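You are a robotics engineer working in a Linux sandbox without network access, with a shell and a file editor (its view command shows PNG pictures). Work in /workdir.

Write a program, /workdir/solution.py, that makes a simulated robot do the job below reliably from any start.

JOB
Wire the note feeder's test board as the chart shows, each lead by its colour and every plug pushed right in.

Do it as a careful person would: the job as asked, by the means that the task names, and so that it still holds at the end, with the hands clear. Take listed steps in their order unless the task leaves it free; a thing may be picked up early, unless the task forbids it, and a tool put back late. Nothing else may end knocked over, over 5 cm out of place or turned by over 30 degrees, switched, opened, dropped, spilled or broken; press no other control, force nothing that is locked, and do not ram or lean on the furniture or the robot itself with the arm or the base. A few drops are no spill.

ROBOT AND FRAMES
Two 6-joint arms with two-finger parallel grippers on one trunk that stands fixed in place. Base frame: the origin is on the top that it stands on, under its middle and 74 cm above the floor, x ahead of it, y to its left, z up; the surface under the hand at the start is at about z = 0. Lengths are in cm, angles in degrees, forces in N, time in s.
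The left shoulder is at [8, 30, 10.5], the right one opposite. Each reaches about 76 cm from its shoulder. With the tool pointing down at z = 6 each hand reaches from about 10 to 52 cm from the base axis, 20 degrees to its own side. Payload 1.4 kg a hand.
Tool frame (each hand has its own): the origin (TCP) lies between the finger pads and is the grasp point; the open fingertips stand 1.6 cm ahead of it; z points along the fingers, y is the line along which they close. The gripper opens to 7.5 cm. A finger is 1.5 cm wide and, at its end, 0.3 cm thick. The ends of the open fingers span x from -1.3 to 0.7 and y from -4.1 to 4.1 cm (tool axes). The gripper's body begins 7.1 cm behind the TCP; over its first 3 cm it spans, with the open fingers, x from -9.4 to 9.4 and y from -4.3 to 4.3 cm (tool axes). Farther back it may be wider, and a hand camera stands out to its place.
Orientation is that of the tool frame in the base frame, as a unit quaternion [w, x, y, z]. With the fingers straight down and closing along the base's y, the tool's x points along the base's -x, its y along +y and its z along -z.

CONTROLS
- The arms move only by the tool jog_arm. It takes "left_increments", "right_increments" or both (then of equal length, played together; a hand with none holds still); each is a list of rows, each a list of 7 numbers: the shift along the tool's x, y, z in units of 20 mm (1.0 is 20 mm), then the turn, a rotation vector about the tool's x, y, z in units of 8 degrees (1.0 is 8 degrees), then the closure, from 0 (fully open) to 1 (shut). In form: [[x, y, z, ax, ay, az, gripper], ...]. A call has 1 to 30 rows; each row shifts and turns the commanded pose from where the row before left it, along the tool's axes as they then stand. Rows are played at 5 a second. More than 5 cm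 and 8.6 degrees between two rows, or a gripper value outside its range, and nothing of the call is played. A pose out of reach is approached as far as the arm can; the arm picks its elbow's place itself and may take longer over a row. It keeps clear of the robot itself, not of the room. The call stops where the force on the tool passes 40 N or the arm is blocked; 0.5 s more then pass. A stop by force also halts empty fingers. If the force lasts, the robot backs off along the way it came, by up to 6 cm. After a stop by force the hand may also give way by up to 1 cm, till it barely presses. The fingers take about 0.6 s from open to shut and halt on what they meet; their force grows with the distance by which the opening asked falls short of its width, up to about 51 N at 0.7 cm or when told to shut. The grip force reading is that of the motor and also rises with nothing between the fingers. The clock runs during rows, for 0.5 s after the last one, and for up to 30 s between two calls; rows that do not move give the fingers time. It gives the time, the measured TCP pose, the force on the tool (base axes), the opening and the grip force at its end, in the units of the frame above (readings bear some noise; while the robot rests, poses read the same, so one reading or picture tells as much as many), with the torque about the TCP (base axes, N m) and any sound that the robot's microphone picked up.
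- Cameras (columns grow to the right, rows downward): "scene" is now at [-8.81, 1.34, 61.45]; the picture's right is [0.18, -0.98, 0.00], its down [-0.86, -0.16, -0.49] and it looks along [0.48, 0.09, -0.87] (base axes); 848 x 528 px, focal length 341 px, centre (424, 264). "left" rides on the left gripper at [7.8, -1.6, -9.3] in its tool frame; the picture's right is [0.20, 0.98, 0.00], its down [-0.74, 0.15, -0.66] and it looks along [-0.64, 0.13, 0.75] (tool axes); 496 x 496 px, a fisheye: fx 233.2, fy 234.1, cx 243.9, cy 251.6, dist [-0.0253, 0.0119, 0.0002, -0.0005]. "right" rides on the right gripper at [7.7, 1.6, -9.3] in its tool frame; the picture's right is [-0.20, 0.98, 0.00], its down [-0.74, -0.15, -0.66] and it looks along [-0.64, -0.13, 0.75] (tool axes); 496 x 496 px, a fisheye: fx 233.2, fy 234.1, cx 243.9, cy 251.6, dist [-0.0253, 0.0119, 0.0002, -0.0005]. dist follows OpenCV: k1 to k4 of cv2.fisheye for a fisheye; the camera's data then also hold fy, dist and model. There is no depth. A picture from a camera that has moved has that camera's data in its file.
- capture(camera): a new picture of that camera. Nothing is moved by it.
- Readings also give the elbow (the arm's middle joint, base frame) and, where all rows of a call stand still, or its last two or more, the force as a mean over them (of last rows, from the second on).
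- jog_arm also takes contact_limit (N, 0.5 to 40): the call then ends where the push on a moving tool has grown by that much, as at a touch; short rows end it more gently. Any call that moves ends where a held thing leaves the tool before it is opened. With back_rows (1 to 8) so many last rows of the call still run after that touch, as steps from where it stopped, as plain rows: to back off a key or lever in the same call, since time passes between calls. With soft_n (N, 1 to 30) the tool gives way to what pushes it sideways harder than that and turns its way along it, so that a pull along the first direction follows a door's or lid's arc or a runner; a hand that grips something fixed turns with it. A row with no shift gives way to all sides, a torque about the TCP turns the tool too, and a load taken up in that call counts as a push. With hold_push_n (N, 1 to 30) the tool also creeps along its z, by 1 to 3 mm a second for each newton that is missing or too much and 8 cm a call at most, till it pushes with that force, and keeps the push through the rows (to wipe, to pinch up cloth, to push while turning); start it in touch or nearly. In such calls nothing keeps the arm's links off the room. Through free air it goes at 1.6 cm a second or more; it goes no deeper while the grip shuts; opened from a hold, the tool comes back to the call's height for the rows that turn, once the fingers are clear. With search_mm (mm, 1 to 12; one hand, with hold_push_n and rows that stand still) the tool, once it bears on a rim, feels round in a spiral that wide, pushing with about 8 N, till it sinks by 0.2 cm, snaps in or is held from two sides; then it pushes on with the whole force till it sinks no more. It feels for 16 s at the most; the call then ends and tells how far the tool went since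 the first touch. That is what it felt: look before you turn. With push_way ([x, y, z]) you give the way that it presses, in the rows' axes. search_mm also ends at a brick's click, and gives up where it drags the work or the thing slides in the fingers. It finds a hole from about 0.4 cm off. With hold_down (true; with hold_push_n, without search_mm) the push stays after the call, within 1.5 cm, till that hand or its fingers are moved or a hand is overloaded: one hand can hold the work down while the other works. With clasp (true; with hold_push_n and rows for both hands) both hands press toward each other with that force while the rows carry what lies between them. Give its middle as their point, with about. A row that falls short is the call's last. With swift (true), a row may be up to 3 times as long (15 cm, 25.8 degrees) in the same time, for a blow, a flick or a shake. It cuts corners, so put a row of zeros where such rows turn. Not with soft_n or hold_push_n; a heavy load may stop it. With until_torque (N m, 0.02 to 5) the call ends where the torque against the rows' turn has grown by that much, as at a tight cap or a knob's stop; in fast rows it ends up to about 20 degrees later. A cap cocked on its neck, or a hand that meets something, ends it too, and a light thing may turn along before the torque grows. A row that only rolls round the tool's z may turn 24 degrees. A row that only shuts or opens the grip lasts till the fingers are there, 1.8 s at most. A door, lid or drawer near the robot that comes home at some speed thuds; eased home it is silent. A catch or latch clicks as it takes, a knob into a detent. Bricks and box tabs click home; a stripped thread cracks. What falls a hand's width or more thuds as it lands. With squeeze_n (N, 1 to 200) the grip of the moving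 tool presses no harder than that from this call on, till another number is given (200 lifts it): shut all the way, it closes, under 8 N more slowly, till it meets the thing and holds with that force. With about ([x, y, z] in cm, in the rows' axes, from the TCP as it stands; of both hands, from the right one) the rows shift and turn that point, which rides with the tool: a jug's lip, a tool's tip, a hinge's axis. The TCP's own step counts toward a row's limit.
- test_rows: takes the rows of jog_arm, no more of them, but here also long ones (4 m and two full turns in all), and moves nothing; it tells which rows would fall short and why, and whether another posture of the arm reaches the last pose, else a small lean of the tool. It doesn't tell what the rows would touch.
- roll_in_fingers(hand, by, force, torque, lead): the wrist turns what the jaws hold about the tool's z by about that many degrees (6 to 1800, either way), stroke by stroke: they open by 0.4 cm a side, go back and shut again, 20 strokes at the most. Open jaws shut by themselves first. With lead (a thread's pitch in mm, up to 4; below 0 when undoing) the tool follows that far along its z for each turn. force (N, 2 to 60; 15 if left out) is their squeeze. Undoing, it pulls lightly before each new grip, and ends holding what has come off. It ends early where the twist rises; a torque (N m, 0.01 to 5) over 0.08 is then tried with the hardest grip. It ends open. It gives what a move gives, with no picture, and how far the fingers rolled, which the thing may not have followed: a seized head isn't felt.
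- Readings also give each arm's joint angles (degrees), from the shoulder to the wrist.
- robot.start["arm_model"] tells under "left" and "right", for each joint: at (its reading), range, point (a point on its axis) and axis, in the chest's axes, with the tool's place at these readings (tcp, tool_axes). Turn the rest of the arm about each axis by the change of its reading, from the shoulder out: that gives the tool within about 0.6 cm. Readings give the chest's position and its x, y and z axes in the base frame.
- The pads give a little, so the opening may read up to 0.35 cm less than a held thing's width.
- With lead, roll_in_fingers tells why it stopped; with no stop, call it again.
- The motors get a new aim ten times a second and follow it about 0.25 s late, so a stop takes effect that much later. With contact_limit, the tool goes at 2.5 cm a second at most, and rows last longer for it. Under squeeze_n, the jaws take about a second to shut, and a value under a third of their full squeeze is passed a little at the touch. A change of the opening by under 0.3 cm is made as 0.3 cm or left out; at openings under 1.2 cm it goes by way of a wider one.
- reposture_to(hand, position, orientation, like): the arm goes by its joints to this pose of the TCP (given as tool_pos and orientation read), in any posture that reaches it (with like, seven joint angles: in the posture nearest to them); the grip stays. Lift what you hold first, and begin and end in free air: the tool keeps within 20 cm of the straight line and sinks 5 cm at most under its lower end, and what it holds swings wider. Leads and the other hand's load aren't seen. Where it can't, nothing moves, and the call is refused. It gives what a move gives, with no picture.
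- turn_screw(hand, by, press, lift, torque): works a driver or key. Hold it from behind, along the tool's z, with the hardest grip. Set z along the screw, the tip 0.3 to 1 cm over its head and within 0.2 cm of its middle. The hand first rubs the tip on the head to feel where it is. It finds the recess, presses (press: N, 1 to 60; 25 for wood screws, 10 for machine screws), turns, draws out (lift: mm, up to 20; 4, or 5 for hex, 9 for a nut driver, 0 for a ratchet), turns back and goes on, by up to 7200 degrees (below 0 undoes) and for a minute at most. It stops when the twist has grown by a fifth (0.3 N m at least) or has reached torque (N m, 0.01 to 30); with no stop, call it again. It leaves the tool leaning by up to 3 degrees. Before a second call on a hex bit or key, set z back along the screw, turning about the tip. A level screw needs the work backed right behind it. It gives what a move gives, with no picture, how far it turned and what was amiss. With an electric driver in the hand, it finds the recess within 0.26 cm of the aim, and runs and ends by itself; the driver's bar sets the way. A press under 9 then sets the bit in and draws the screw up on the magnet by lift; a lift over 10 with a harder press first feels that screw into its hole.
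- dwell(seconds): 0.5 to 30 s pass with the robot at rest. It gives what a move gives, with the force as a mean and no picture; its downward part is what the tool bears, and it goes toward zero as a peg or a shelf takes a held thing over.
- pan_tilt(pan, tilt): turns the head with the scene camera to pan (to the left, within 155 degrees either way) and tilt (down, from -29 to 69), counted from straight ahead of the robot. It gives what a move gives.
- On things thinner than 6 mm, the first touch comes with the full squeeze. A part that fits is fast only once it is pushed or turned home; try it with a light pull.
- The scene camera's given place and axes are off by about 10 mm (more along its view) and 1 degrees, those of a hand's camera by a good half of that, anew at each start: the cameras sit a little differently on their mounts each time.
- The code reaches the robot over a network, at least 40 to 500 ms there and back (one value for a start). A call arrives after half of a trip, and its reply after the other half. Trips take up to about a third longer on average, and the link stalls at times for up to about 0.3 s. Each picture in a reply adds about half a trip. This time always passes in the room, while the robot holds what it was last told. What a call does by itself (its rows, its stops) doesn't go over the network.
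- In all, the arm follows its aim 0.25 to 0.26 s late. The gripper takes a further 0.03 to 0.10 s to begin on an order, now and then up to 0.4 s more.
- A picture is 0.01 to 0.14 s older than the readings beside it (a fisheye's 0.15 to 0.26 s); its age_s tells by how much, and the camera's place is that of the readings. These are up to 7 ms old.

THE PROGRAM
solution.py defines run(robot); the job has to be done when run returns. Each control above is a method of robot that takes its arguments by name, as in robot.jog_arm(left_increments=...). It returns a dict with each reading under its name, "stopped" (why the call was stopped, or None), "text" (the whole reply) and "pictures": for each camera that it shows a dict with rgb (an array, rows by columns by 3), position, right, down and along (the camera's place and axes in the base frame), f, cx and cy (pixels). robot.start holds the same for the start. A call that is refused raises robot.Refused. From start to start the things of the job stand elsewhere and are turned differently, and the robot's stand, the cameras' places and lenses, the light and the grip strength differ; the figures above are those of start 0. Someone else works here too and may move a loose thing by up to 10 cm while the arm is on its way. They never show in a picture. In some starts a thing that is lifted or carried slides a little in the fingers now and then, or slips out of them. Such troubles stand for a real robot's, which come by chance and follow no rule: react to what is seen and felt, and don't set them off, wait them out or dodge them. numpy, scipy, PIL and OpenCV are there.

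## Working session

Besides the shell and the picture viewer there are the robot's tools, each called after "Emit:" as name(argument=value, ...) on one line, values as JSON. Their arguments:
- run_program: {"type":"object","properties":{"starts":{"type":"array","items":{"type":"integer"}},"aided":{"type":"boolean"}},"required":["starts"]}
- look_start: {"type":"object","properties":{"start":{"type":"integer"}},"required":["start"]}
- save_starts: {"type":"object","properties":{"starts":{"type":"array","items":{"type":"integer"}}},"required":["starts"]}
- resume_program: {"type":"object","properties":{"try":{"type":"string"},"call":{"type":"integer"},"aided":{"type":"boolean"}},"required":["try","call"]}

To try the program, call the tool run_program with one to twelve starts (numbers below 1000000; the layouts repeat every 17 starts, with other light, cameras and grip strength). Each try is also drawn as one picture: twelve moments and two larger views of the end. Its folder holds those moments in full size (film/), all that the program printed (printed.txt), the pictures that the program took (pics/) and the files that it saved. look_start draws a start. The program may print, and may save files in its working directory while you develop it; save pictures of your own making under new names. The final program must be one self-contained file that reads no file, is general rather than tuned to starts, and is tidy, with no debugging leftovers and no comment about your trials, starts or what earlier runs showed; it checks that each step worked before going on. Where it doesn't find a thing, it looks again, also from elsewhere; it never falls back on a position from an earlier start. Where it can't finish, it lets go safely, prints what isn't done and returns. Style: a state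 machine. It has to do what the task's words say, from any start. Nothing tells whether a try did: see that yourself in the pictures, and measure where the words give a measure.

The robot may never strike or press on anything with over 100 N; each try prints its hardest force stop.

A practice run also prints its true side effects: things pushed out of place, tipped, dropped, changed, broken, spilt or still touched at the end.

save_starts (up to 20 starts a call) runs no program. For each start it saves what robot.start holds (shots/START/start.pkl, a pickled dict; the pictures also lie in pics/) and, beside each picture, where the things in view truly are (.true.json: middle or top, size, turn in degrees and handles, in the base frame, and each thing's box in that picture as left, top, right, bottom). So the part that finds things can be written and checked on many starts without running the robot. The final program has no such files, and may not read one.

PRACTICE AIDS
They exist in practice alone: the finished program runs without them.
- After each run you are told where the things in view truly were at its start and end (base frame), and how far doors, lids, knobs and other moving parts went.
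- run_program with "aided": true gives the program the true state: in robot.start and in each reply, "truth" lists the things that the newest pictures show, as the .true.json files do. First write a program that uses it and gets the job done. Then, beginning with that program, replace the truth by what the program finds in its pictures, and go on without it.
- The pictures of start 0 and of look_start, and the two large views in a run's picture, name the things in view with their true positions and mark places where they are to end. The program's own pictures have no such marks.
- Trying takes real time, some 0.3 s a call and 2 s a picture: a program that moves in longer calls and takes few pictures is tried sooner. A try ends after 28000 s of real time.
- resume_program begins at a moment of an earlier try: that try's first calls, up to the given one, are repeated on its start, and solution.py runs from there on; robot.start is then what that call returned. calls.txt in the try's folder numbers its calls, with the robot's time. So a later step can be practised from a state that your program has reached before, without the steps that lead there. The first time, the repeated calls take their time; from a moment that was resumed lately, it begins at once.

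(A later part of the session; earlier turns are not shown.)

```bash
cd /workdir; cat src/g_job.py | sed -n 420,800p
```

```text
    def handover_fits(self, *station):
        """Whether both hands reach their poses at this station with degrees to spare, room, and a slack cord."""
        needs = (self.left, None, 5, 4), (self.left, REAR_GRASP, 5, 10), (self.right, None, 8, 12)
        for (p, R), (arm, grasp, back, spare) in zip(self.handover_poses(*station), needs):
            near, far = arm.solve(p, R, margin=spare), arm.solve(p - back * R[:, 2], R, margin=spare / 2)
            if near is None or far is None:
                return False
            if self.room.gap(arm, near) < 2 or self.room.cord_slack(arm, near, grasp) < 0:
                return False
        return True

    def present(self):
        """Hold the pin out to the right hand."""
        room, left = self.room, self.left
        if not pin_is_free(left.load):
            return self.fetch
        if room.leash is None and room.board.local(self.trailing)[0] < BOARD_HALF[0]:
            hole = room.board.socket("MOTOR +")
            self.lay_out(self.free_spot(hole), hole)
        wish = np.minimum(room.board.point(26, 5, 20), (33, math.inf, math.inf))
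        if room.leash is not None:
            wish = at_height(room.leash + 14 * unit(at_height(wish - room.leash, 0)), 24)
            if at_height(left.pose()[0] - room.leash, 0) @ (wish - room.leash) < 0:
                room.travel(left, self.lifted(room.leash, 26, left.base - room.leash), speed=12.0, rest=0)
        for offset in sorted(RANDOM.normal(0, 1.3, (1200, 5)), key=np.linalg.norm):
            centre = wish + offset[:3] * (5, 5, 2)
            axis = heading(yaw_of(centre - left.base) - 57 + 10 * offset[3])
            up = turn(axis * math.radians(48 + 8 * offset[4])) @ UP
            if self.handover_fits(centre, axis, up):
                self.station = centre, axis, up
                note("  station", centre, yaw_of(axis), up, offset)  #D
                room.travel(left, left.posture(*self.handover_poses(*self.station)[0]), speed=10.0, rest=3)
                return self.clamp
        return self.fetch

    def clamp(self):
        """Take the pin with the right hand."""
        left, right = self.left, self.right
        self.check_load(left)
        if not pin_is_free(left.load):
            return self.fetch
        held = left.load.out_of(*left.pose())
        closing = np.cross(left.pose()[1][:, 1], held.axis)
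        closing *= np.sign(closing @ self.station[2])
        plug = held.copy().loosen(0.3, 2)
        note("    left belief", plug.centre, plug.axis, "truth", true_plug(self, plug))  #D

        def pose(back):
            return holding(PIN_GRASP, plug.centre, plug.axis, closing, back)

        right.opening = 2.2
        far = next((back for back in (8, 6) if right.solve(*pose(back)) is not None), 4.5)
        self.room.travel(right, right.posture(*pose(far)), speed=18.0, rest=0)
        for back in (4.0, 1.8):
            right.settle(*pose(back), within=0.3)
            plug = observe(right.look(), self.colour, plug.loosen(0.08, 1), left.solids()) or plug
            note("    right belief", plug.centre, plug.axis)  #D
        back = 0.0
        for _ in range(3):
            right.grip(1.6)
            right.settle(*pose(back))
            right.look()  #D
            right.grip(0.0)
            note("    clamped", right.width, right.force, left.force)  #D
            if PIN_WIDTHS[0] < right.width < PIN_WIDTHS[1]:
                right.load = PIN_GRASP.copy()
                self.plug = held.loosen(0.2, 4).square_to(right.pose()[1][:, 1])
                return self.regrasp
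            back += 0.5 if right.width > PIN_WIDTHS[1] else -0.35
        right.grip(2.2)
        raise Setback("the right hand does not get hold of the pin")

    def regrasp(self):
        """Let go with the left hand and take the body again from behind."""
        left, right, plug = self.left, self.right, self.plug.copy()
        up = right.pose()[1][:, 1]
        left.let_go(2.8, 5.0)
        self.again = self.regrasp

        def pose(grasp, back):
            return holding(grasp, plug.centre, plug.axis, -np.cross(up, plug.axis), back)

        for grasp, back in ((top_grasp(1, 20), 4.5), (REAR_GRASP, 4.0), (REAR_GRASP, 1.5)):
            if grasp is not REAR_GRASP and left.solve(*pose(grasp, back)) is None:
                continue
            if back > 3:
                self.room.travel(left, left.posture(*pose(grasp, back)), rest=3)
            else:
                left.settle(*pose(grasp, back), within=0.2)
            plug = self.sight(left, plug.loosen(0.1, 2).square_to(up), right.solids())
        left.settle(*pose(REAR_GRASP, 0))
        self.take_body(left, plug)
        self.again = self.approach
        self.park(right, withdraw=True)
        self.check_load(left)
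        return self.approach

    # ---- plugging in

    def upright(self, tip, grasp=None, back=0.0):
        """The left hand's pose with the held pin pointing down at this point."""
        return holding(grasp or self.left.load, tip + PLUG_TIP * UP, -UP, self.closing, back)

    def choose_side(self, hole, grasp, far_end):
        """Choose from which side the left hand works at this socket: with room, a view of the hole, and the
        cord's far end away from the camera, which must not come under an arch."""
        room, left, options = self.room, self.left, []
        cord = at_height(far_end - hole, 0) / max(1.0, math.dist(far_end, hole))
        for yaw in range(0, 360, 10):
            self.closing = np.cross(heading(yaw), UP)
            deep = left.solve(*self.upright(hole - PIN_LENGTH * UP, grasp), margin=12)
            high = left.solve(*self.upright(hole + 4 * UP, grasp), margin=3)
            if deep is not None and high is not None and room.cord_slack(left, high, left.load) > 0:
                p, R = left.pose(deep)
                points = p + hand_points(2.4) @ R.T
                gap = min(room.clearance(points, but=self.socket).min(), (room.fixed_clearance(points).min() - 2) / 3)
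                camera = left.camera_pose(deep)[0]
                sight = np.linspace(hole, camera + PIN_LENGTH * UP, 20)[3:]
                score = (min(gap, 1.0) + 3 * min(room.clearance(sight, but=self.socket).min(), 1.0)
                         + 0.3 * min(room.cord_slack(left, np.linspace(left.q, high, 20), left.load).min(), 0.0)
                         - 0.5 * heading(yaw) @ cord + min(left.chain.margin(high), 16) / 20
                         + 0.6 * min(room.headroom(camera) - 2.5, 0.0)
                         - sum(ramp(self.closing @ tried, 0.7, 0.9) for tried in self.sides_tried))
                if gap > 0.3:
                    options.append((score, self.closing))
        if not options:
            raise Setback(f"the left hand cannot get at socket {self.socket}")
        self.closing = max(options, key=lambda option: option[0])[1]

    def approach(self):
        """Bring the pin over its socket: from above the arches, or in low so that a loose end stays on the table."""
        room, left = self.room, self.left
        self.socket = self.first_socket()
        hole = room.board.socket(self.socket)
        if room.leash is None:
            spot = self.free_spot(hole)
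            self.choose_side(hole, left.load, spot)
            self.lay_out(spot, hole, np.cross(UP, self.closing))
            entries = [hole + 9 * unit(at_height(spot - hole, 0)) + 4.5 * UP]
        else:
            self.choose_side(hole, left.load, room.leash)
            entries = [at_height(hole, z) for z in range(22, 11, -2) if math.dist(left.pose()[0][:2], hole[:2]) > 10]
        self.sides_tried.append(self.closing)
        for tip in entries:
            q = left.solve(*self.upright(tip), margin=3)
            if q is not None and room.cord_slack(left, q, left.load) > 0.5:
                room.travel(left, q, speed=10.0, rest=0)
                break
        note("  approach", yaw_of(np.cross(UP, self.closing)) - room.board.yaw, np.degrees(left.posture(*self.upright(hole + 4 * UP))))  #D
        room.travel(left, left.posture(*self.upright(hole + 4 * UP)), speed=10.0, rest=3)
        return self.insert

    def insert(self):
        """Touch the block beside the socket, see from there where the hole is, and set the pin into it."""
        left, board = self.left, self.room.board
        view = self.check_load(left)
        if self.room.follow_board(view):
            raise Setback("the board has been moved")
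        rings = self.room.rings(view, board)
        if self.socket not in rings:
            raise Setback(f"socket {self.socket} is not seen where it was")
        hole = self.hole = view.hit(rings[self.socket], BLOCK_TOP)
        note("    hole", hole - board.socket(self.socket))  #D
        if math.dist(hole, board.socket(self.socket)) > 0.45:
            self.room.board = board.fitted(view, rings)
        away = unit(at_height(hole - view.p, 0))
        aim = hole + board.axes @ (math.copysign(0.8, away @ board.axes[:, 0]), 0.4 * away @ board.axes[:, 1], 0)
        if self.peck(aim) > 0.4:
            raise Setback(f"the pin met nothing beside socket {self.socket}")
        drift = self.see_miss(level=True) - (aim - hole)
        for along, across in PECKS:
            aim = hole + along * away + across * np.cross(UP, away) - drift
            if self.peck(aim) > 0.25:
                if self.alarms[self.socket] < MOST_ALARMS and self.cord_in_way():
                    self.alarms[self.socket] += 1
                    raise Setback(f"a cord lies under the plug at socket {self.socket}")
                return self.seat
            drift += 0.55 * (self.see_miss() - (aim - hole) - drift)
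        raise Setback(f"the pin does not enter socket {self.socket}")

    def peck(self, aim):
        """Lower the pin lightly on this point, each joint coming the same way each time; gives how deep it got."""
        left = self.left
        high, low, deep = (left.need(*self.upright(aim + z * UP)) for z in (1.6, 0.6, -0.4))
        way = np.where(deep - high > math.radians(-0.2), 1, -1)
        lag = way * (JOINT_FRICTION + JOINT_PLAY)
        start = low - way * np.maximum(abs(low - high), math.radians(1.3))
        path = [high - lag, start - lag, start - lag, low + lag, deep + lag, deep + lag + left.give(deep, -2.5 * UP)]
        if not left.follow(path, speed=3.0, rest=2):
            raise Setback(f"the left arm was stopped over socket {self.socket}")
        note("    peck", aim - self.hole, "depth", BLOCK_TOP - left.place(left.load.tip)[2], left.force, "truth", true_tip(self))  #D
        return BLOCK_TOP - left.place(left.load.tip)[2]

    def see_miss(self, level=False):
        """By how much the pin, standing on the block, is seen to miss the hole; level takes its length from that."""
        left = self.left
        view = left.look()
        seen = observe(view, self.colour, left.load.copy().loosen(0.1, 3).out_of(*left.pose()))
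        if seen is None or seen.axis[2] > -cosd(9):
            raise Setback("the plug is not seen upright over its socket")
        tip, ring = view.hit(view.project(seen.tip), BLOCK_TOP), find_ring(view, self.hole, 0.4)
        if level:
            seen.centre += tip - seen.tip
            left.load = seen.into(*left.pose())
        note("    miss", tip - (self.hole if ring is None else view.hit(ring, BLOCK_TOP)), ring is not None, "tilt", np.degrees(seen.axis[:2]), "truth", true_tip(self))  #D
        return tip - (self.hole if ring is None else view.hit(ring, BLOCK_TOP))

    def cord_in_way(self):
        """Whether a loose cord, which is thin unlike a shadow, runs so near the socket that the plug would pinch it."""
        view = self.left.look()
        facing = yaw_of(view.p - self.hole)
        arc = self.hole + 1.05 * np.array([[heading(facing + angle) for angle in range(-135, 136, 5)]])
        hues = [view.sample(view.hue(colour), arc)[0] for colour in set(self.todo)]
        note("    cord", view.tag, np.array([ndimage.white_tophat(hue, 9)[3:-3].max() for hue in hues]))  #D
        return any(ndimage.white_tophat(hue, 9)[3:-3].max() > 0.85 for hue in hues)

    def push(self):
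        """Push the held plug down, a little harder row by row, and ease off."""
        left = self.left
        hole = at_height(left.place(left.load.tip), BLOCK_TOP)
        mouth = left.need(*self.upright(hole))
        for force in range(6, 46, 4):
            depth = min(BLOCK_TOP - left.place(left.load.tip)[2] + 0.3, PIN_LENGTH + 0.1)
            q = left.need(*self.upright(hole - depth * UP))
            moved = left.follow([left.lead(q, mouth) + left.give(q, -force * UP)], speed=3.0)
            note("    push", force, moved, left.place(left.load.tip) - hole, left.force, left.sounds)  #D
            if not moved or left.force[2] > FIRM_PUSH:
                break
        left.reset_aim()
        note("    eased", left.place(left.load.tip) - hole, left.force)  #D

    def seat(self):
        """Push the plug till it is heard to snap home, letting it right itself between the pushes."""
        left = self.left
        self.push()
        self.room.seated[self.socket], self.sides_tried = self.todo.pop(0), []
        if self.trailing is not None:
            self.lying[self.colour] = [Plug(self.hole + 21 * unit(self.trailing - self.hole), UP)]
        with contextlib.suppress(Setback):        # if the plug is not gripped again, check sees what became of it
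            for _ in range(3):
                if "snap" in left.sounds:
                    break
                plug = Plug(left.place(left.load.centre), -UP)
                left.grip(1.8)
                left.look()  #D
                note("    truth", true_tip(self))  #D
                self.take_body(left, plug)
                self.push()
        left.let_go()
        left.look()  #D
        note("    released", left.sounds, true_tip(self))  #D
        if self.heard("snap"):
            self.home.add(self.socket)
            self.failures = 0
        return self.release

    def release(self):
        """Rise out of the cords; one that has looped over the gripper's rail holds the hand down and is tipped off."""
        left = self.left
        p, R = left.pose()
        ahead = unit(at_height(R[:, 0], 0))
        for tip in (0, 15, 30, -15, 45):
            with contextlib.suppress(Setback):
                if tip:
                    note("!! shed", tip)  #D
                    left.slide(p + tip / 8 * ahead, turn(math.radians(tip) * np.cross(ahead, UP)) @ R)
                left.rise(CLEAR_HEIGHT)
                return self.review
        raise Setback("a cord is caught on the left hand")

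    # ---- plugs that are not home

    def review(self):
        """Choose what comes next: a look at a socket that is in doubt, the next plug, or the end."""
        if self.heard("pop"):
            self.unchecked = list(self.room.seated)
        proud = [name for name in self.room.seated if name not in self.home and self.retakes[name] < MOST_RETAKES]
        self.unchecked = [name for name in self.unchecked if name in self.home]
        if not proud and not self.unchecked:
            return self.find if self.todo else None
        self.socket = (proud or self.unchecked).pop()
        self.colour, self.hole = self.room.seated[self.socket], self.room.board.socket(self.socket)
        self.room.leash = self.trailing = None
        return self.check

    def unseat(self):
        """Put the socket in work back on the list."""
        self.todo.insert(0, self.room.seated.pop(self.socket))
        self.lying[self.colour] = [Plug(self.hole, UP)]
        self.room.leash = self.room.anchor(self.colour)

    def standing(self, view):
        """The plug that this view shows standing in the socket in work, or None."""
        block = self.hole + box((-1, 1), (-1, 1), (-2, -0.15))
        belief = Plug(self.hole + (PLUG_FACE + 0.3) * UP, -UP, 0.06, 1).loosen(0.4, 0, UP)
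        plug = observe(view, self.colour, belief, [block])
        return plug if plug and plug.quality > 0.18 else None

    def check(self):
        """Look at the socket from several sides; a proud plug is pushed again, one that is gone is sought."""
        left, self.plug = self.left, None
        self.park(self.right)
        for q in self.room.viewpoints(left, self.hole, 17, 30, steepest=0.82)[0][:5]:
            self.room.travel(left, q, rest=3)
            view = left.look()
            self.plug = self.standing(view)
            note("    check", view.tag, self.socket, self.plug and (self.plug.at(PLUG_FACE) - self.hole, self.plug.quality), "truth", true_tip(self))  #D
            if self.plug:
                if self.plug.at(PLUG_FACE)[2] > BLOCK_TOP + HOME_GAP:
                    self.home.discard(self.socket)
                break
            if self.room.follow_board(view):
                self.hole = self.room.board.socket(self.socket)
                return self.check
            if find_ring(view, self.hole, 0.5, least=0.85) is not None:
                self.home.discard(self.socket)
                break
        if self.socket in self.home:
            return self.review
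        if self.plug is None:
            self.unseat()
            raise Setback(f"no plug is seen standing in socket {self.socket}")
        self.retakes[self.socket] += 1
        return self.retake

    def retake(self):
        """Take hold again of a plug that stands part way in."""
        left, plug = self.left, self.plug
        self.choose_side(self.hole, REAR_GRASP, self.hole)
        left.opening = 2.4
        self.room.travel(left, left.posture(*self.upright(plug.tip, REAR_GRASP, 4.0)), rest=3)
        for back in (1.5, 0.0):
            plug = self.sight(left, plug.loosen(0.08, 1))
            left.settle(*self.upright(plug.tip, REAR_GRASP, back), within=0.12)
        self.take_body(left, plug)
        self.unseat()
        self.again = self.approach
        return self.seat

    # ---- when a step has failed, and at the end

    def clear_hands(self, keeper=None):
        for arm in (self.right, self.left):
            if arm is not keeper:
                self.park(arm, withdraw=True)

    def recover(self):
        """Part the hands; try the step again with the plug in hand, or lay it down and begin anew."""
        for arm in (self.left, self.right):
            arm.wait()
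        keeper = self.keeper()
        self.clear_hands(keeper)
        if keeper is None:
            return self.survey if self.todo is None else self.review
        keeper.rise(CORD_TOP + 2)
        return self.again if self.failures % 2 else self.fetch

    def finish(self):
        """Leave the hands empty and clear, and tell what is not done."""
        for step in (self.recover, self.fetch, self.clear_hands):
            try:
                step()
            except (Setback, self.robot.Refused) as trouble:
                print(f"finish: {trouble}")
        missing = [name for name in SOCKETS if name not in self.home]
        print(f"Not done: no plug has snapped home at {', '.join(missing)}." if missing else "All eight plugs are in.")


def run(robot):
    Job(robot).run()
```

```bash
cd /workdir; cat src/f_plug.py; cat dev/off.py; cat dev/t58.py; cat dev/mkjob.py; cat dev/pc.py; ls; ls tries | tail -30
```

```text
# ------------------------------------------------------------------------------------- plugs

# Along a plug's axis, counted from the middle of its body toward the pin.
PLUG_TIP, PLUG_FACE, PLUG_SHOULDER, PLUG_REAR = 2.65, 1.25, -1.25, -2.35
PLUG_RADIUS = 0.6
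CORD_LENGTH = 28.5

# Points of the outline: place on the axis, radius, angle from the side toward the pin's end,
# and whether the body's colour ends there.
HALF_OUTLINE = ([(place, PLUG_RADIUS, 0, 1) for place in np.linspace(-1.05, 1.05, 7)]
                + [(-1.55, 0.41, 0, 1), (-1.85, 0.36, 0, 1), (-2.15, 0.31, 0, 1), (-2.6, 0.18, 0, 1)]
                + [(PLUG_FACE, PLUG_RADIUS - 0.02, angle, 1) for angle in (30, 42, 54, 66)]
                + [(PLUG_SHOULDER, PLUG_RADIUS - 0.02, -28, 1)]
                + [(1.75, 0.2, 0, 0), (1.95, 0.2, 0, 0), (2.15, 0.2, 0, 0), (2.35, 0.17, 0, 0), (2.55, 0.13, 0, 0),
                   (PLUG_TIP, 0.1, 75, 0)])
OUTLINE = np.vstack([np.array(HALF_OUTLINE) * (1, 1, -1, 1) + (0, 0, 180, 0), HALF_OUTLINE])


class Plug:
    """What is known of a plug's pose: middle of the body, way of the pin, and their covariance."""

    def __init__(self, centre, axis, shift=0.0, swing=0.0):
        self.centre, self.axis, self.doubt = np.array(centre, float), unit(axis), np.zeros((6, 6))
        self.quality = 0.0                        # how plainly its last picture showed it
        self.loosen(shift, swing)

    def at(self, place):
        return self.centre + place * self.axis

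    @property
    def tip(self):
        return self.at(PLUG_TIP)

    @property
    def rear(self):
        return self.at(PLUG_REAR)

    def loosen(self, shift, swing, way=None):
        """Allow for a further shift (along way, if given) and a further swing in degrees."""
        self.doubt[:3, :3] += shift ** 2 * (np.eye(3) if way is None else np.outer(way, way))
        self.doubt[3:, 3:] += math.radians(swing) ** 2 * (np.eye(3) - np.outer(self.axis, self.axis))
        return self

    def out_of(self, p, R):
        """This pose, given in the frame p, R, as seen from outside it."""
        plug, both = Plug(p + R @ self.centre, R @ self.axis), np.kron(np.eye(2), R)
        plug.doubt = both @ self.doubt @ both.T
        return plug

    def into(self, p, R):
        return self.out_of(-R.T @ p, R.T)

    def copy(self):
        return self.out_of(np.zeros(3), np.eye(3))

    def learn(self, place, way, point, error):
        """Take in that this place of the axis lies level with point, measured along way."""
        row = np.r_[way, place * way]
        gain = self.doubt @ row / (row @ self.doubt @ row + error ** 2)
        change = gain * (way @ (point - self.at(place)))
        self.centre, self.axis = self.centre + change[:3], unit(self.axis + change[3:])
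        self.doubt = self.doubt - np.outer(gain, row @ self.doubt)
        return self

    def between_pads(self):
        """Take in that the body lies midway between the pads of the tool in whose frame it is given."""
        for place in (-1, 1):
            self.learn(place, np.array([0.0, 1, 0]), np.zeros(3), 0.05)
        return self

    def square_to(self, way):
        """Take in that the axis is square to this way, within a degree or so."""
        return self.learn(100.0, way, self.centre, 2.0)


def holding(grasp, centre, axis, closing, back=0.0):
    """The tool pose so far back from holding a plug as grasp at this centre and axis, the pads closing that way."""
    R = frame(axis, closing) @ frame(grasp.axis, np.array([0.0, 1, 0])).T
    return centre - R @ grasp.centre - back * R[:, 2], R


def outline(view, poses):
    """For each pose (centre and axis) the points of its outline in this view, and the outward way at each."""
    centres, axes = poses[:, None, :3], unit(poses[:, None, 3:])
    sight = unit(centres - view.p)
    across = unit(np.cross(axes, sight))
    along, rim, end_on = np.cross(sight, across), np.cross(axes, across), (axes * sight).sum(-1, keepdims=True)
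    place, radius, angle, _ = OUTLINE.T[..., None]
    cos, sin = np.cos(np.radians(angle)), np.sin(np.radians(angle))
    points = centres + place * axes + radius * (cos * across + sin * np.sign(end_on) * rim)
    return points, unit(cos * (np.abs(end_on) + 0.15) * across + sin * along)


def exposed(view, pose, screens):
    """Which points of the outline neither the plug's own body nor a hand nor these solids hide."""
    points = outline(view, pose[None])[0][0]
    plug = Plug(pose[:3], pose[3:])
    sides = [unit(np.cross(plug.axis, plug.centre - view.p))]
    sides.append(np.cross(plug.axis, sides[0]))
    body = np.array([plug.at(place) + PLUG_RADIUS * (cosd(angle) * sides[0] + sind(angle) * sides[1])
                     for place in (PLUG_FACE, PLUG_SHOULDER) for angle in range(0, 360, 30)])
    thin = OUTLINE[:, 1] < 0.5
    inner = points + 0.2 * (plug.at(OUTLINE[:, :1]) - points)
    return view.sees(inner, screens) & ~(thin & view.crosses(points, body, 0.05, 1.1))


def outline_fit(view, colour, poses):
    """For each pose and each point of its outline: the colour inside and outside, and the edge's strength."""
    points, ways = outline(view, poses)
    pixels = view.project(points)
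    outward = unit(view.project(points + 0.05 * ways) - pixels)

    def read(image, *offsets):
        where = np.float32([pixels + offset * outward for offset in offsets])
        return np.mean([cv2.remap(image, w[..., 0], w[..., 1], cv2.INTER_LINEAR) for w in where], 0)

    hue, coloured = view.hue(colour), OUTLINE[:, 3]
    where = np.float32(2 * pixels + 0.5)
    xx, xy, yy = np.moveaxis(cv2.remap(view.edges(), where[..., 0], where[..., 1], cv2.INTER_LINEAR), -1, 0)
    x, y = outward[..., 0], outward[..., 1]
    return coloured * read(hue, -1.2, -3.0), coloured * read(hue, 1.6, 3.2), xx * x * x + 2 * xy * x * y + yy * y * y


def outline_scores(view, colour, poses, seen):
    inside, outside, edge = outline_fit(view, colour, poses)
    return (inside - outside + 0.8 * edge) @ seen / len(OUTLINE)


def observe(view, colour, belief, screens=()):
    """The belief improved by this picture, or None if the plug is not seen there."""
    random = np.random.default_rng(0)
    start = np.r_[belief.centre, belief.axis]
    prior = belief.copy().loosen(0.08, 3).doubt + 1e-6 * np.eye(6)
    mean, spread, penalty = start, 1.5 * prior, np.linalg.inv(prior) / 120
    for count in [1500] + [300] * 9:
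        seen = exposed(view, mean, screens)
        poses = random.multivariate_normal(mean, spread, count, method="eigh")
        scores = outline_scores(view, colour, poses, seen) - ((poses - start) @ penalty * (poses - start)).sum(1)
        best = poses[np.argsort(scores)[-30:]]
        mean, spread = best[-15:].mean(0), 0.75 * np.cov(best.T) + 0.25 * spread * (count < 1000)
    (inside,), (outside,), (edge,) = outline_fit(view, colour, mean[None])
    fit, belief, body = Plug(mean[:3], mean[3:]), belief.copy(), seen * OUTLINE[:, 3]
    filled, framed, sharp = (share @ body / max(body.sum(), 8) for share in (inside, inside - outside, edge))
    note("    observe", view.tag, colour, np.array([filled, framed, sharp]), int(seen.sum()), fit.centre - belief.centre, np.degrees(np.cross(belief.axis, fit.axis)))  #D
    keep_fit(view, belief, fit, screens, colour, seen)  #D
    if filled * sharp < 0.1:
        return None
    weights = seen * edge * (inside - outside + 0.5)
    for place, way, weight in zip(OUTLINE[:, 0], outline(view, mean[None])[1][0], weights):
        if weight > 0.1:
            belief.learn(place, way, fit.at(place), 0.08 / math.sqrt(weight))
    belief.quality = framed * sharp * min(1.0, seen.sum() / 30)
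    return belief


def likeness(view, colour, poses):
    """How much each pose looks like a loose plug: its outline, a filled body, a cord behind and a bright pin ahead."""
    def along(image, first, last):
        places = np.linspace(first, last, 6)[:, None]
        return view.sample(image, poses[:, None, :3] + places * poses[:, None, 3:]).mean(1)

    hue, level = view.hue(colour), view.logs()[0]
    gleam = ramp(along(level, 1.7, 2.5) - along(level, -1.1, 1.1), 0.0, 0.6)
    end_on = np.abs((unit(poses[:, :3] - view.p) * poses[:, 3:]).sum(1))
    return (outline_scores(view, colour, poses, np.ones(len(OUTLINE))) + 0.5 * along(hue, -1.1, 1.1) + 0.15 * gleam
            + 0.2 * along(hue, -2.4, -3.6) - 0.35 * along(hue, 2.7, 4.0) - ramp(end_on, 0.65, 1.0))


def spot_plugs(view, colour, room):
    """The loose plugs of this colour that lie in view, the plainest first."""
    screens = room.lookalikes(colour)
    hue = view.hue(colour) * view.clear() * (1 - view.hidden(screens))
    thick = cv2.GaussianBlur(hue, (0, 0), 2.5) - 0.7 * cv2.GaussianBlur(hue, (0, 0), 10)
    rows, columns = np.nonzero((thick > 0.3) & (thick == ndimage.maximum_filter(thick, 13)))
    guesses = []
    for i in np.argsort(-thick[rows, columns])[:40]:
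        sight = view.ray((columns[i], rows[i]))
        centre = room.resting_place(view.p, sight) if sight[2] < -0.6 else None
        if centre is not None and room.may_lie_at(centre, colour):
            slopes = [(0, 0), (-30, 0.9)] if room.board.beyond(centre) < 6 else [(0, 0)]
            poses = np.array([[*(centre + rise * sight / sight[2] + shift * axis), *axis]
                              for pitch, rise in slopes for yaw in range(0, 360, 10)
                              for axis in [heading(yaw, pitch)] for shift in np.arange(-0.8, 0.9, 0.2)])
            scores = likeness(view, colour, poses) + 0.15 * poses[:, 5]
            guesses.append((scores.max(), poses[scores.argmax()]))
    found = []
    for _, pose in sorted(guesses, key=lambda guess: -guess[0])[:6]:
        if all(math.dist(pose[:3], other.centre) > 1.0 for other in found):
            guess = Plug(pose[:3], pose[3:], 0.3, 14).loosen(0.5, 0, unit(pose[:3] - view.p))
            guess.learn(PLUG_FACE, UP, guess.at(PLUG_FACE), 0.1).learn(PLUG_REAR, UP, guess.rear, 0.5)
            plug = observe(view, colour, guess, screens)
            if plug and all(math.dist(plug.centre, other.centre) > 1.0 for other in found):
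                plug.quality = likeness(view, colour, np.r_[plug.centre, plug.axis][None])[0]
                keep_cand(view, colour, plug, screens)  #D
                found.append(plug)
    return sorted((plug for plug in found if plug.quality > 1.2), key=lambda plug: -plug.quality)


"""offline helpers: load sources and logs"""
import glob, pickle, os, sys, json
from PIL import Image, ImageDraw
for _f in sorted(glob.glob('/workdir/src/[a-z]_*.py')): exec(compile(open(_f).read(), _f, 'exec'))
from mont import mont
def note(*a): pass
def keep_fit(*a): pass
def keep_cand(*a): pass
np.set_printoptions(suppress=True, linewidth=170, precision=2)
def truth(r, name): return [t for t in r.get('truth', []) if name in t['name']]
def loadlog(run):
    d = glob.glob(f'/workdir/runs/{run}')[0]
    log = pickle.load(open(d + '/log.pkl', 'rb'))
    files = {c: sorted(glob.glob(f'{d}/pics/*_{c}.png'), key=lambda f: int(os.path.basename(f).split('_')[0])) for c in ('left', 'right', 'scene')}
    for c in files:
        P = [r['pictures'][c] for n, kw, r in log if c in r.get('pictures', {})]
        assert len(P) <= len(files[c]), (c, len(P), len(files[c]))
        for p, f in zip(P, files[c][len(files[c]) - len(P):]):
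            if 'rgb' not in p: p['rgb'] = cv2.imread(f)[..., ::-1].copy()
    return log
class Fake:
    def __init__(s, start): s.start = start
def replay(run):
    log = loadlog(run); rob = Fake(log[0][2]); A = {h: Arm(rob, h) for h in ('left', 'right')}; V = []
    for i, (n, kw, r) in enumerate(log):
        if 'left_tool_pos' in r:
            for a in A.values(): a.read(r)
        if n == 'capture':
            c = kw['camera']; v = View(r['pictures'][c], A.get(c)); v.cam = c; v.truth = r.get('truth', []); v.call = i; v.raw = r['pictures'][c]; V.append(v)
    return A, V, log
def show(a, g=0.8): return ((np.asarray(a) / 255.) ** g * 255).astype(np.uint8)
def draw(v, plugs, size=110, zoom=4, g=0.7, centre=None, img=None):
    c = v.project(plugs[0].centre if centre is None else centre).round().astype(int); h = size // 2
    src = show(v.rgb, g) if img is None else np.repeat(np.uint8(img * 255)[..., None], 3, 2)
    pad = cv2.copyMakeBorder(src, 300, 300, 300, 300, cv2.BORDER_CONSTANT); c = np.clip(c, -200, 700)
    im = cv2.resize(pad[c[1] + 300 - h:c[1] + 300 + h, c[0] + 300 - h:c[0] + 300 + h], None, fx=zoom, fy=zoom, interpolation=cv2.INTER_CUBIC)
    for P, col in zip(plugs, [(0, 255, 0), (255, 0, 255), (0, 255, 255), (255, 255, 255)] * 3):
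        pts = outline(v, np.r_[P.centre, P.axis][None])[0][0]; ok = getattr(P, 'seen', np.ones(len(pts), bool))
        for x, o in zip((v.project(pts) - c + h + 0.5) * zoom - 0.5, ok): cv2.circle(im, tuple(x.round().astype(int)), 1, col if o else (90, 90, 255), -1)
    return np.ascontiguousarray(np.rot90(im, 2))
import zlib
def states(run):
    d = glob.glob(f'/workdir/runs/{run}')[0]; return pickle.load(open(d + '/states.pkl', 'rb'))
def posed(run):
    """views of a state-machine run with that run's last calibration"""
    A, V, log = replay(run); S = states(run); name, plain = pickle.loads(S[max(S)]); j = plain[1]
    for h in A: A[h].errors = j[h][1]['errors']
    b = j['room'][1]['board'][1]; B = Board(*b['centre'][:2], b['yaw'])
    for v in V:
        v.tag = v.call
        if v.arm: v.update(); v.cache.pop('clear', None)
    t = truth(log[0][2], 'board'); TB = Board(*t[0]['centre'][:2], t[0]['yaw']) if t else None
    return A, V, log, B, TB
def alive(x):
    if isinstance(x, tuple) and x and isinstance(x[0], str) and x[0].startswith('$'):
        if x[0] in ('$robot', '$method'): return x
        o = object.__new__(globals()[x[0][1:]]); vars(o).update({k: alive(v) for k, v in x[1].items()}); return o
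    if isinstance(x, dict): return {k: alive(v) for k, v in x.items()}
    if isinstance(x, (list, tuple)): return type(x)(alive(v) for v in x)
    return x
def job_at(S, call):
    k = max(k for k in S if k <= call); name, plain = pickle.loads(S[k]); return name, alive(plain)
def restrict(j): pass
def plain_views(run, cam, A, lo=1, hi=10**9):
    """views of a clean-build run, from its pics folder"""
    out = []
    for f in sorted(glob.glob(f'/workdir/runs/{run}/pics/*_{cam}.png'), key=lambda f: int(os.path.basename(f).split('_')[0])):
        n = int(os.path.basename(f).split('_')[0])
        if lo <= n <= hi:
            p = json.load(open(f[:-3] + 'json')); p['rgb'] = cv2.imread(f)[..., ::-1].copy(); p['tag'] = n; arm = A.get(cam)
            if arm:
                raw = View(p); tool = raw.R @ arm.mount[1].T; e = arm.errors; arm.errors = 0 * e
                q = arm.solve(raw.p - tool @ arm.mount[0], tool, margin=-90); arm.errors = e
                if q is not None: arm.reading = arm.q = q
            v = View(p, arm); v.call = n; v.cam = cam; out.append(v)
    return out
exec(open('/workdir/dev/t57.py').read().split("if __name__")[0])
run=sys.argv[1]
A,B,TB=recal(run)
def note(*a): pass
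pickle.dump(({h:A[h].errors for h in A},(*B.centre[:2],B.yaw)),open(f'/tmp/cal_{run}.pkl','wb'))
A['left'].width=2.4
V=plain_views(run,'left',A,60)
W={'BATTERY +':'red','SWITCH IN':'red','SWITCH OUT':'yellow','BUTTON IN':'yellow','BUTTON OUT':'blue','MOTOR +':'blue','BATTERY -':'black','MOTOR -':'black'}
for v in V:
    out=[]
    for s in sys.argv[2:]:
        hole=B.socket(s); sight=hole-v.p
        if not v.sees(hole[None]+UP)[0] or np.linalg.norm(sight)>36: continue
        block = hole + box((-1, 1), (-1, 1), (-2, -0.15))
        belief = Plug(hole + (PLUG_FACE + 0.3) * UP, -UP, 0.06, 1).loosen(0.4, 0, UP)
        plug = observe(v, W[s], belief, [block])
        if plug: out.append((s, 'dist %.1f'%np.linalg.norm(sight), 'dz %.2f'%unit(sight)[2], np.round(plug.at(PLUG_FACE)-hole,2), round(plug.quality,2)))
    if out: print(v.call, out)
"""mkjob.py run 'setup code' 'dev_start body': RESUME line for a clean run (needs /tmp/cal_<run>.pkl from t58.py)"""
exec(open('/workdir/dev/off.py').read())
import base64, textwrap
run=sys.argv[1]; s=run.split('start')[1]
st=pickle.load(open(f'/workdir/shots/{s}/start.pkl','rb')); rob=Fake(st)
job=Job(rob); E,b=pickle.load(open(f'/tmp/cal_{run}.pkl','rb'))
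job.left.errors,job.right.errors=E['left'],E['right']
sv=plain_views(run,'scene',{},1,30)[-1]
job.wiring,foot=read_chart(sv)
B0,_=locate_board(sv,np.array([32.0,15,0]),45,range(-180,0,3)); B=Board(*b); foot.centre+=B.centre-B0.centre
job.room=Room(B,foot,(job.left,job.right))
def done(*colours):
    for c in colours:
        for n in job.wiring[c]: job.room.seated[n]=c; job.home.add(n)
job.right.opening=2.4
exec(sys.argv[2])
def _plain(x):
    if isinstance(x, Fake): return ('$robot',)
    if isinstance(x, (Arm, Chain, Board, Room, Plug, Job)): return ('$' + type(x).__name__, {k: _plain(v) for k, v in vars(x).items() if k != 'survey'})
    if isinstance(x, dict): return {k: _plain(v) for k, v in x.items()}
    if isinstance(x, (list, tuple)): return type(x)(_plain(v) for v in x)
    return x
print('RESUME =',{0:base64.b64encode(zlib.compress(pickle.dumps(('dev_start',_plain(job))))).decode()})
print('def dev_start(self):\n    left, right, room = self.left, self.right, self.room\n    for a in (left, right):\n        a.read(self.robot.start); a.q = a.aim = a.reading\n'+textwrap.indent(sys.argv[3],'    ')+'\nJob.dev_start = dev_start')
"""pc.py run calls [-s scale -c cols -k crop]: pictures of these calls of a clean run"""
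import sys,glob,os,argparse,numpy as np
from PIL import Image, ImageDraw
sys.path.insert(0,'/workdir/dev'); from mont import mont
def index(run):
    d=f'/workdir/runs/{run}'
    caps=[(int(c[0]),float(c[1])) for c in (l.split() for l in open(d+'/calls.txt')) if c[3]=='capture']
    pics=sorted((int(os.path.basename(f).split('_')[0]),f) for f in glob.glob(d+'/pics/*.png')); pics=[p for p in pics if p[0]>0]
    assert len(caps)==len(pics),(len(caps),len(pics))
    return [(c,t,n,f) for (c,t),(n,f) in zip(caps,pics)]
if __name__=='__main__':
    ap=argparse.ArgumentParser(); ap.add_argument('run'); ap.add_argument('calls'); ap.add_argument('-c',type=int,default=4); ap.add_argument('-s',type=float,default=0.7); ap.add_argument('-k',default=None); ap.add_argument('-g',type=float,default=0.7); ap.add_argument('-m',default='left,right,scene'); ap.add_argument('-l',action='store_true')
    a=ap.parse_args(); want=set()
    for part in a.calls.split(','):
        lo,_,hi=part.partition('-'); want|=set(range(int(lo),int(hi or lo)+1))
    ims=[]; told=[]
    for c,t,n,f in index(a.run):
        cam=f.split('_')[-1][:-4]
        if c in want and cam in a.m:
            told.append(f'{c}@{t:.0f}{cam[0]}')
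            if a.l: continue
            x=np.array(Image.open(f).convert('RGB'))/255.
            if cam!='scene': x=np.rot90(x,2)
            im=Image.fromarray((x**a.g*255).astype(np.uint8))
            if a.k: im=im.crop(eval(a.k))
            im=im.resize((int(im.width*a.s),int(im.height*a.s)),Image.LANCZOS)
            ImageDraw.Draw(im).text((3,3),f'{c} {cam[0]} {t:.0f}s',fill=(255,255,0)); ims.append(np.array(im))
    if ims: mont(ims,cols=a.c,out='/tmp/m.png')
    print(' '.join(told))
dev
pics
runs
shots
solution.py
src
start0ls: cannot access 'tries': No such file or directory
```

```bash
cd /workdir; ls runs | tail -20; cat runs/061_start678/printed.txt | head -60; python3 dev/pc.py 061_start678 315-350 -c 3 -s 1.0 -g 1.0
```

```text
054_start536
054_start537
054_start538
054_start539
054_start540
054_start541
054_start542
054_start543
061_start611
061_start614
061_start615
061_start622
061_start629
061_start633
061_start652
061_start668
061_start672
061_start673
061_start678
061_start681
regrasp: the left camera does not show the yellow plug where it was
regrasp: the left camera does not show the yellow plug where it was
fetch: there is no free spot to lay the plug down
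find: no loose yellow plug is to be seen
find: no loose yellow plug is to be seen
find: no loose yellow plug is to be seen
find: no loose yellow plug is to be seen
find: no loose yellow plug is to be seen
pick: neither hand can get at the yellow plug
find: no loose yellow plug is to be seen
find: no loose yellow plug is to be seen
find: no loose yellow plug is to be seen
find: no loose yellow plug is to be seen
find: no loose yellow plug is to be seen
find: no loose yellow plug is to be seen
pick: neither hand can get at the yellow plug
find: no loose yellow plug is to be seen
pick: neither hand can get at the yellow plug
find: no loose yellow plug is to be seen
find: no loose yellow plug is to be seen
pick: neither hand can get at the yellow plug
find: no loose yellow plug is to be seen
find: no loose yellow plug is to be seen
find: no loose yellow plug is to be seen
pick: neither hand can get at the yellow plug
find: no loose yellow plug is to be seen
find: no loose yellow plug is to be seen
find: no loose yellow plug is to be seen
pick: neither hand can get at the yellow plug
find: no loose yellow plug is to be seen
find: no loose yellow plug is to be seen
pick: neither hand can get at the yellow plug
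pick: neither hand can get at the yellow plug
find: no loose yellow plug is to be seen
find: no loose yellow plug is to be seen
fetch: there is no free spot to lay the plug down
pick: the left arm was stopped on its way
find: no loose yellow plug is to be seen
pick: neither hand can get at the yellow plug
find: no loose yellow plug is to be seen
pick: neither hand can get at the yellow plug
Not done: no plug has snapped home at BUTTON IN.
315@524l 319@532l 323@541r 326@544r 334@557l 338@561l 347@574l
```

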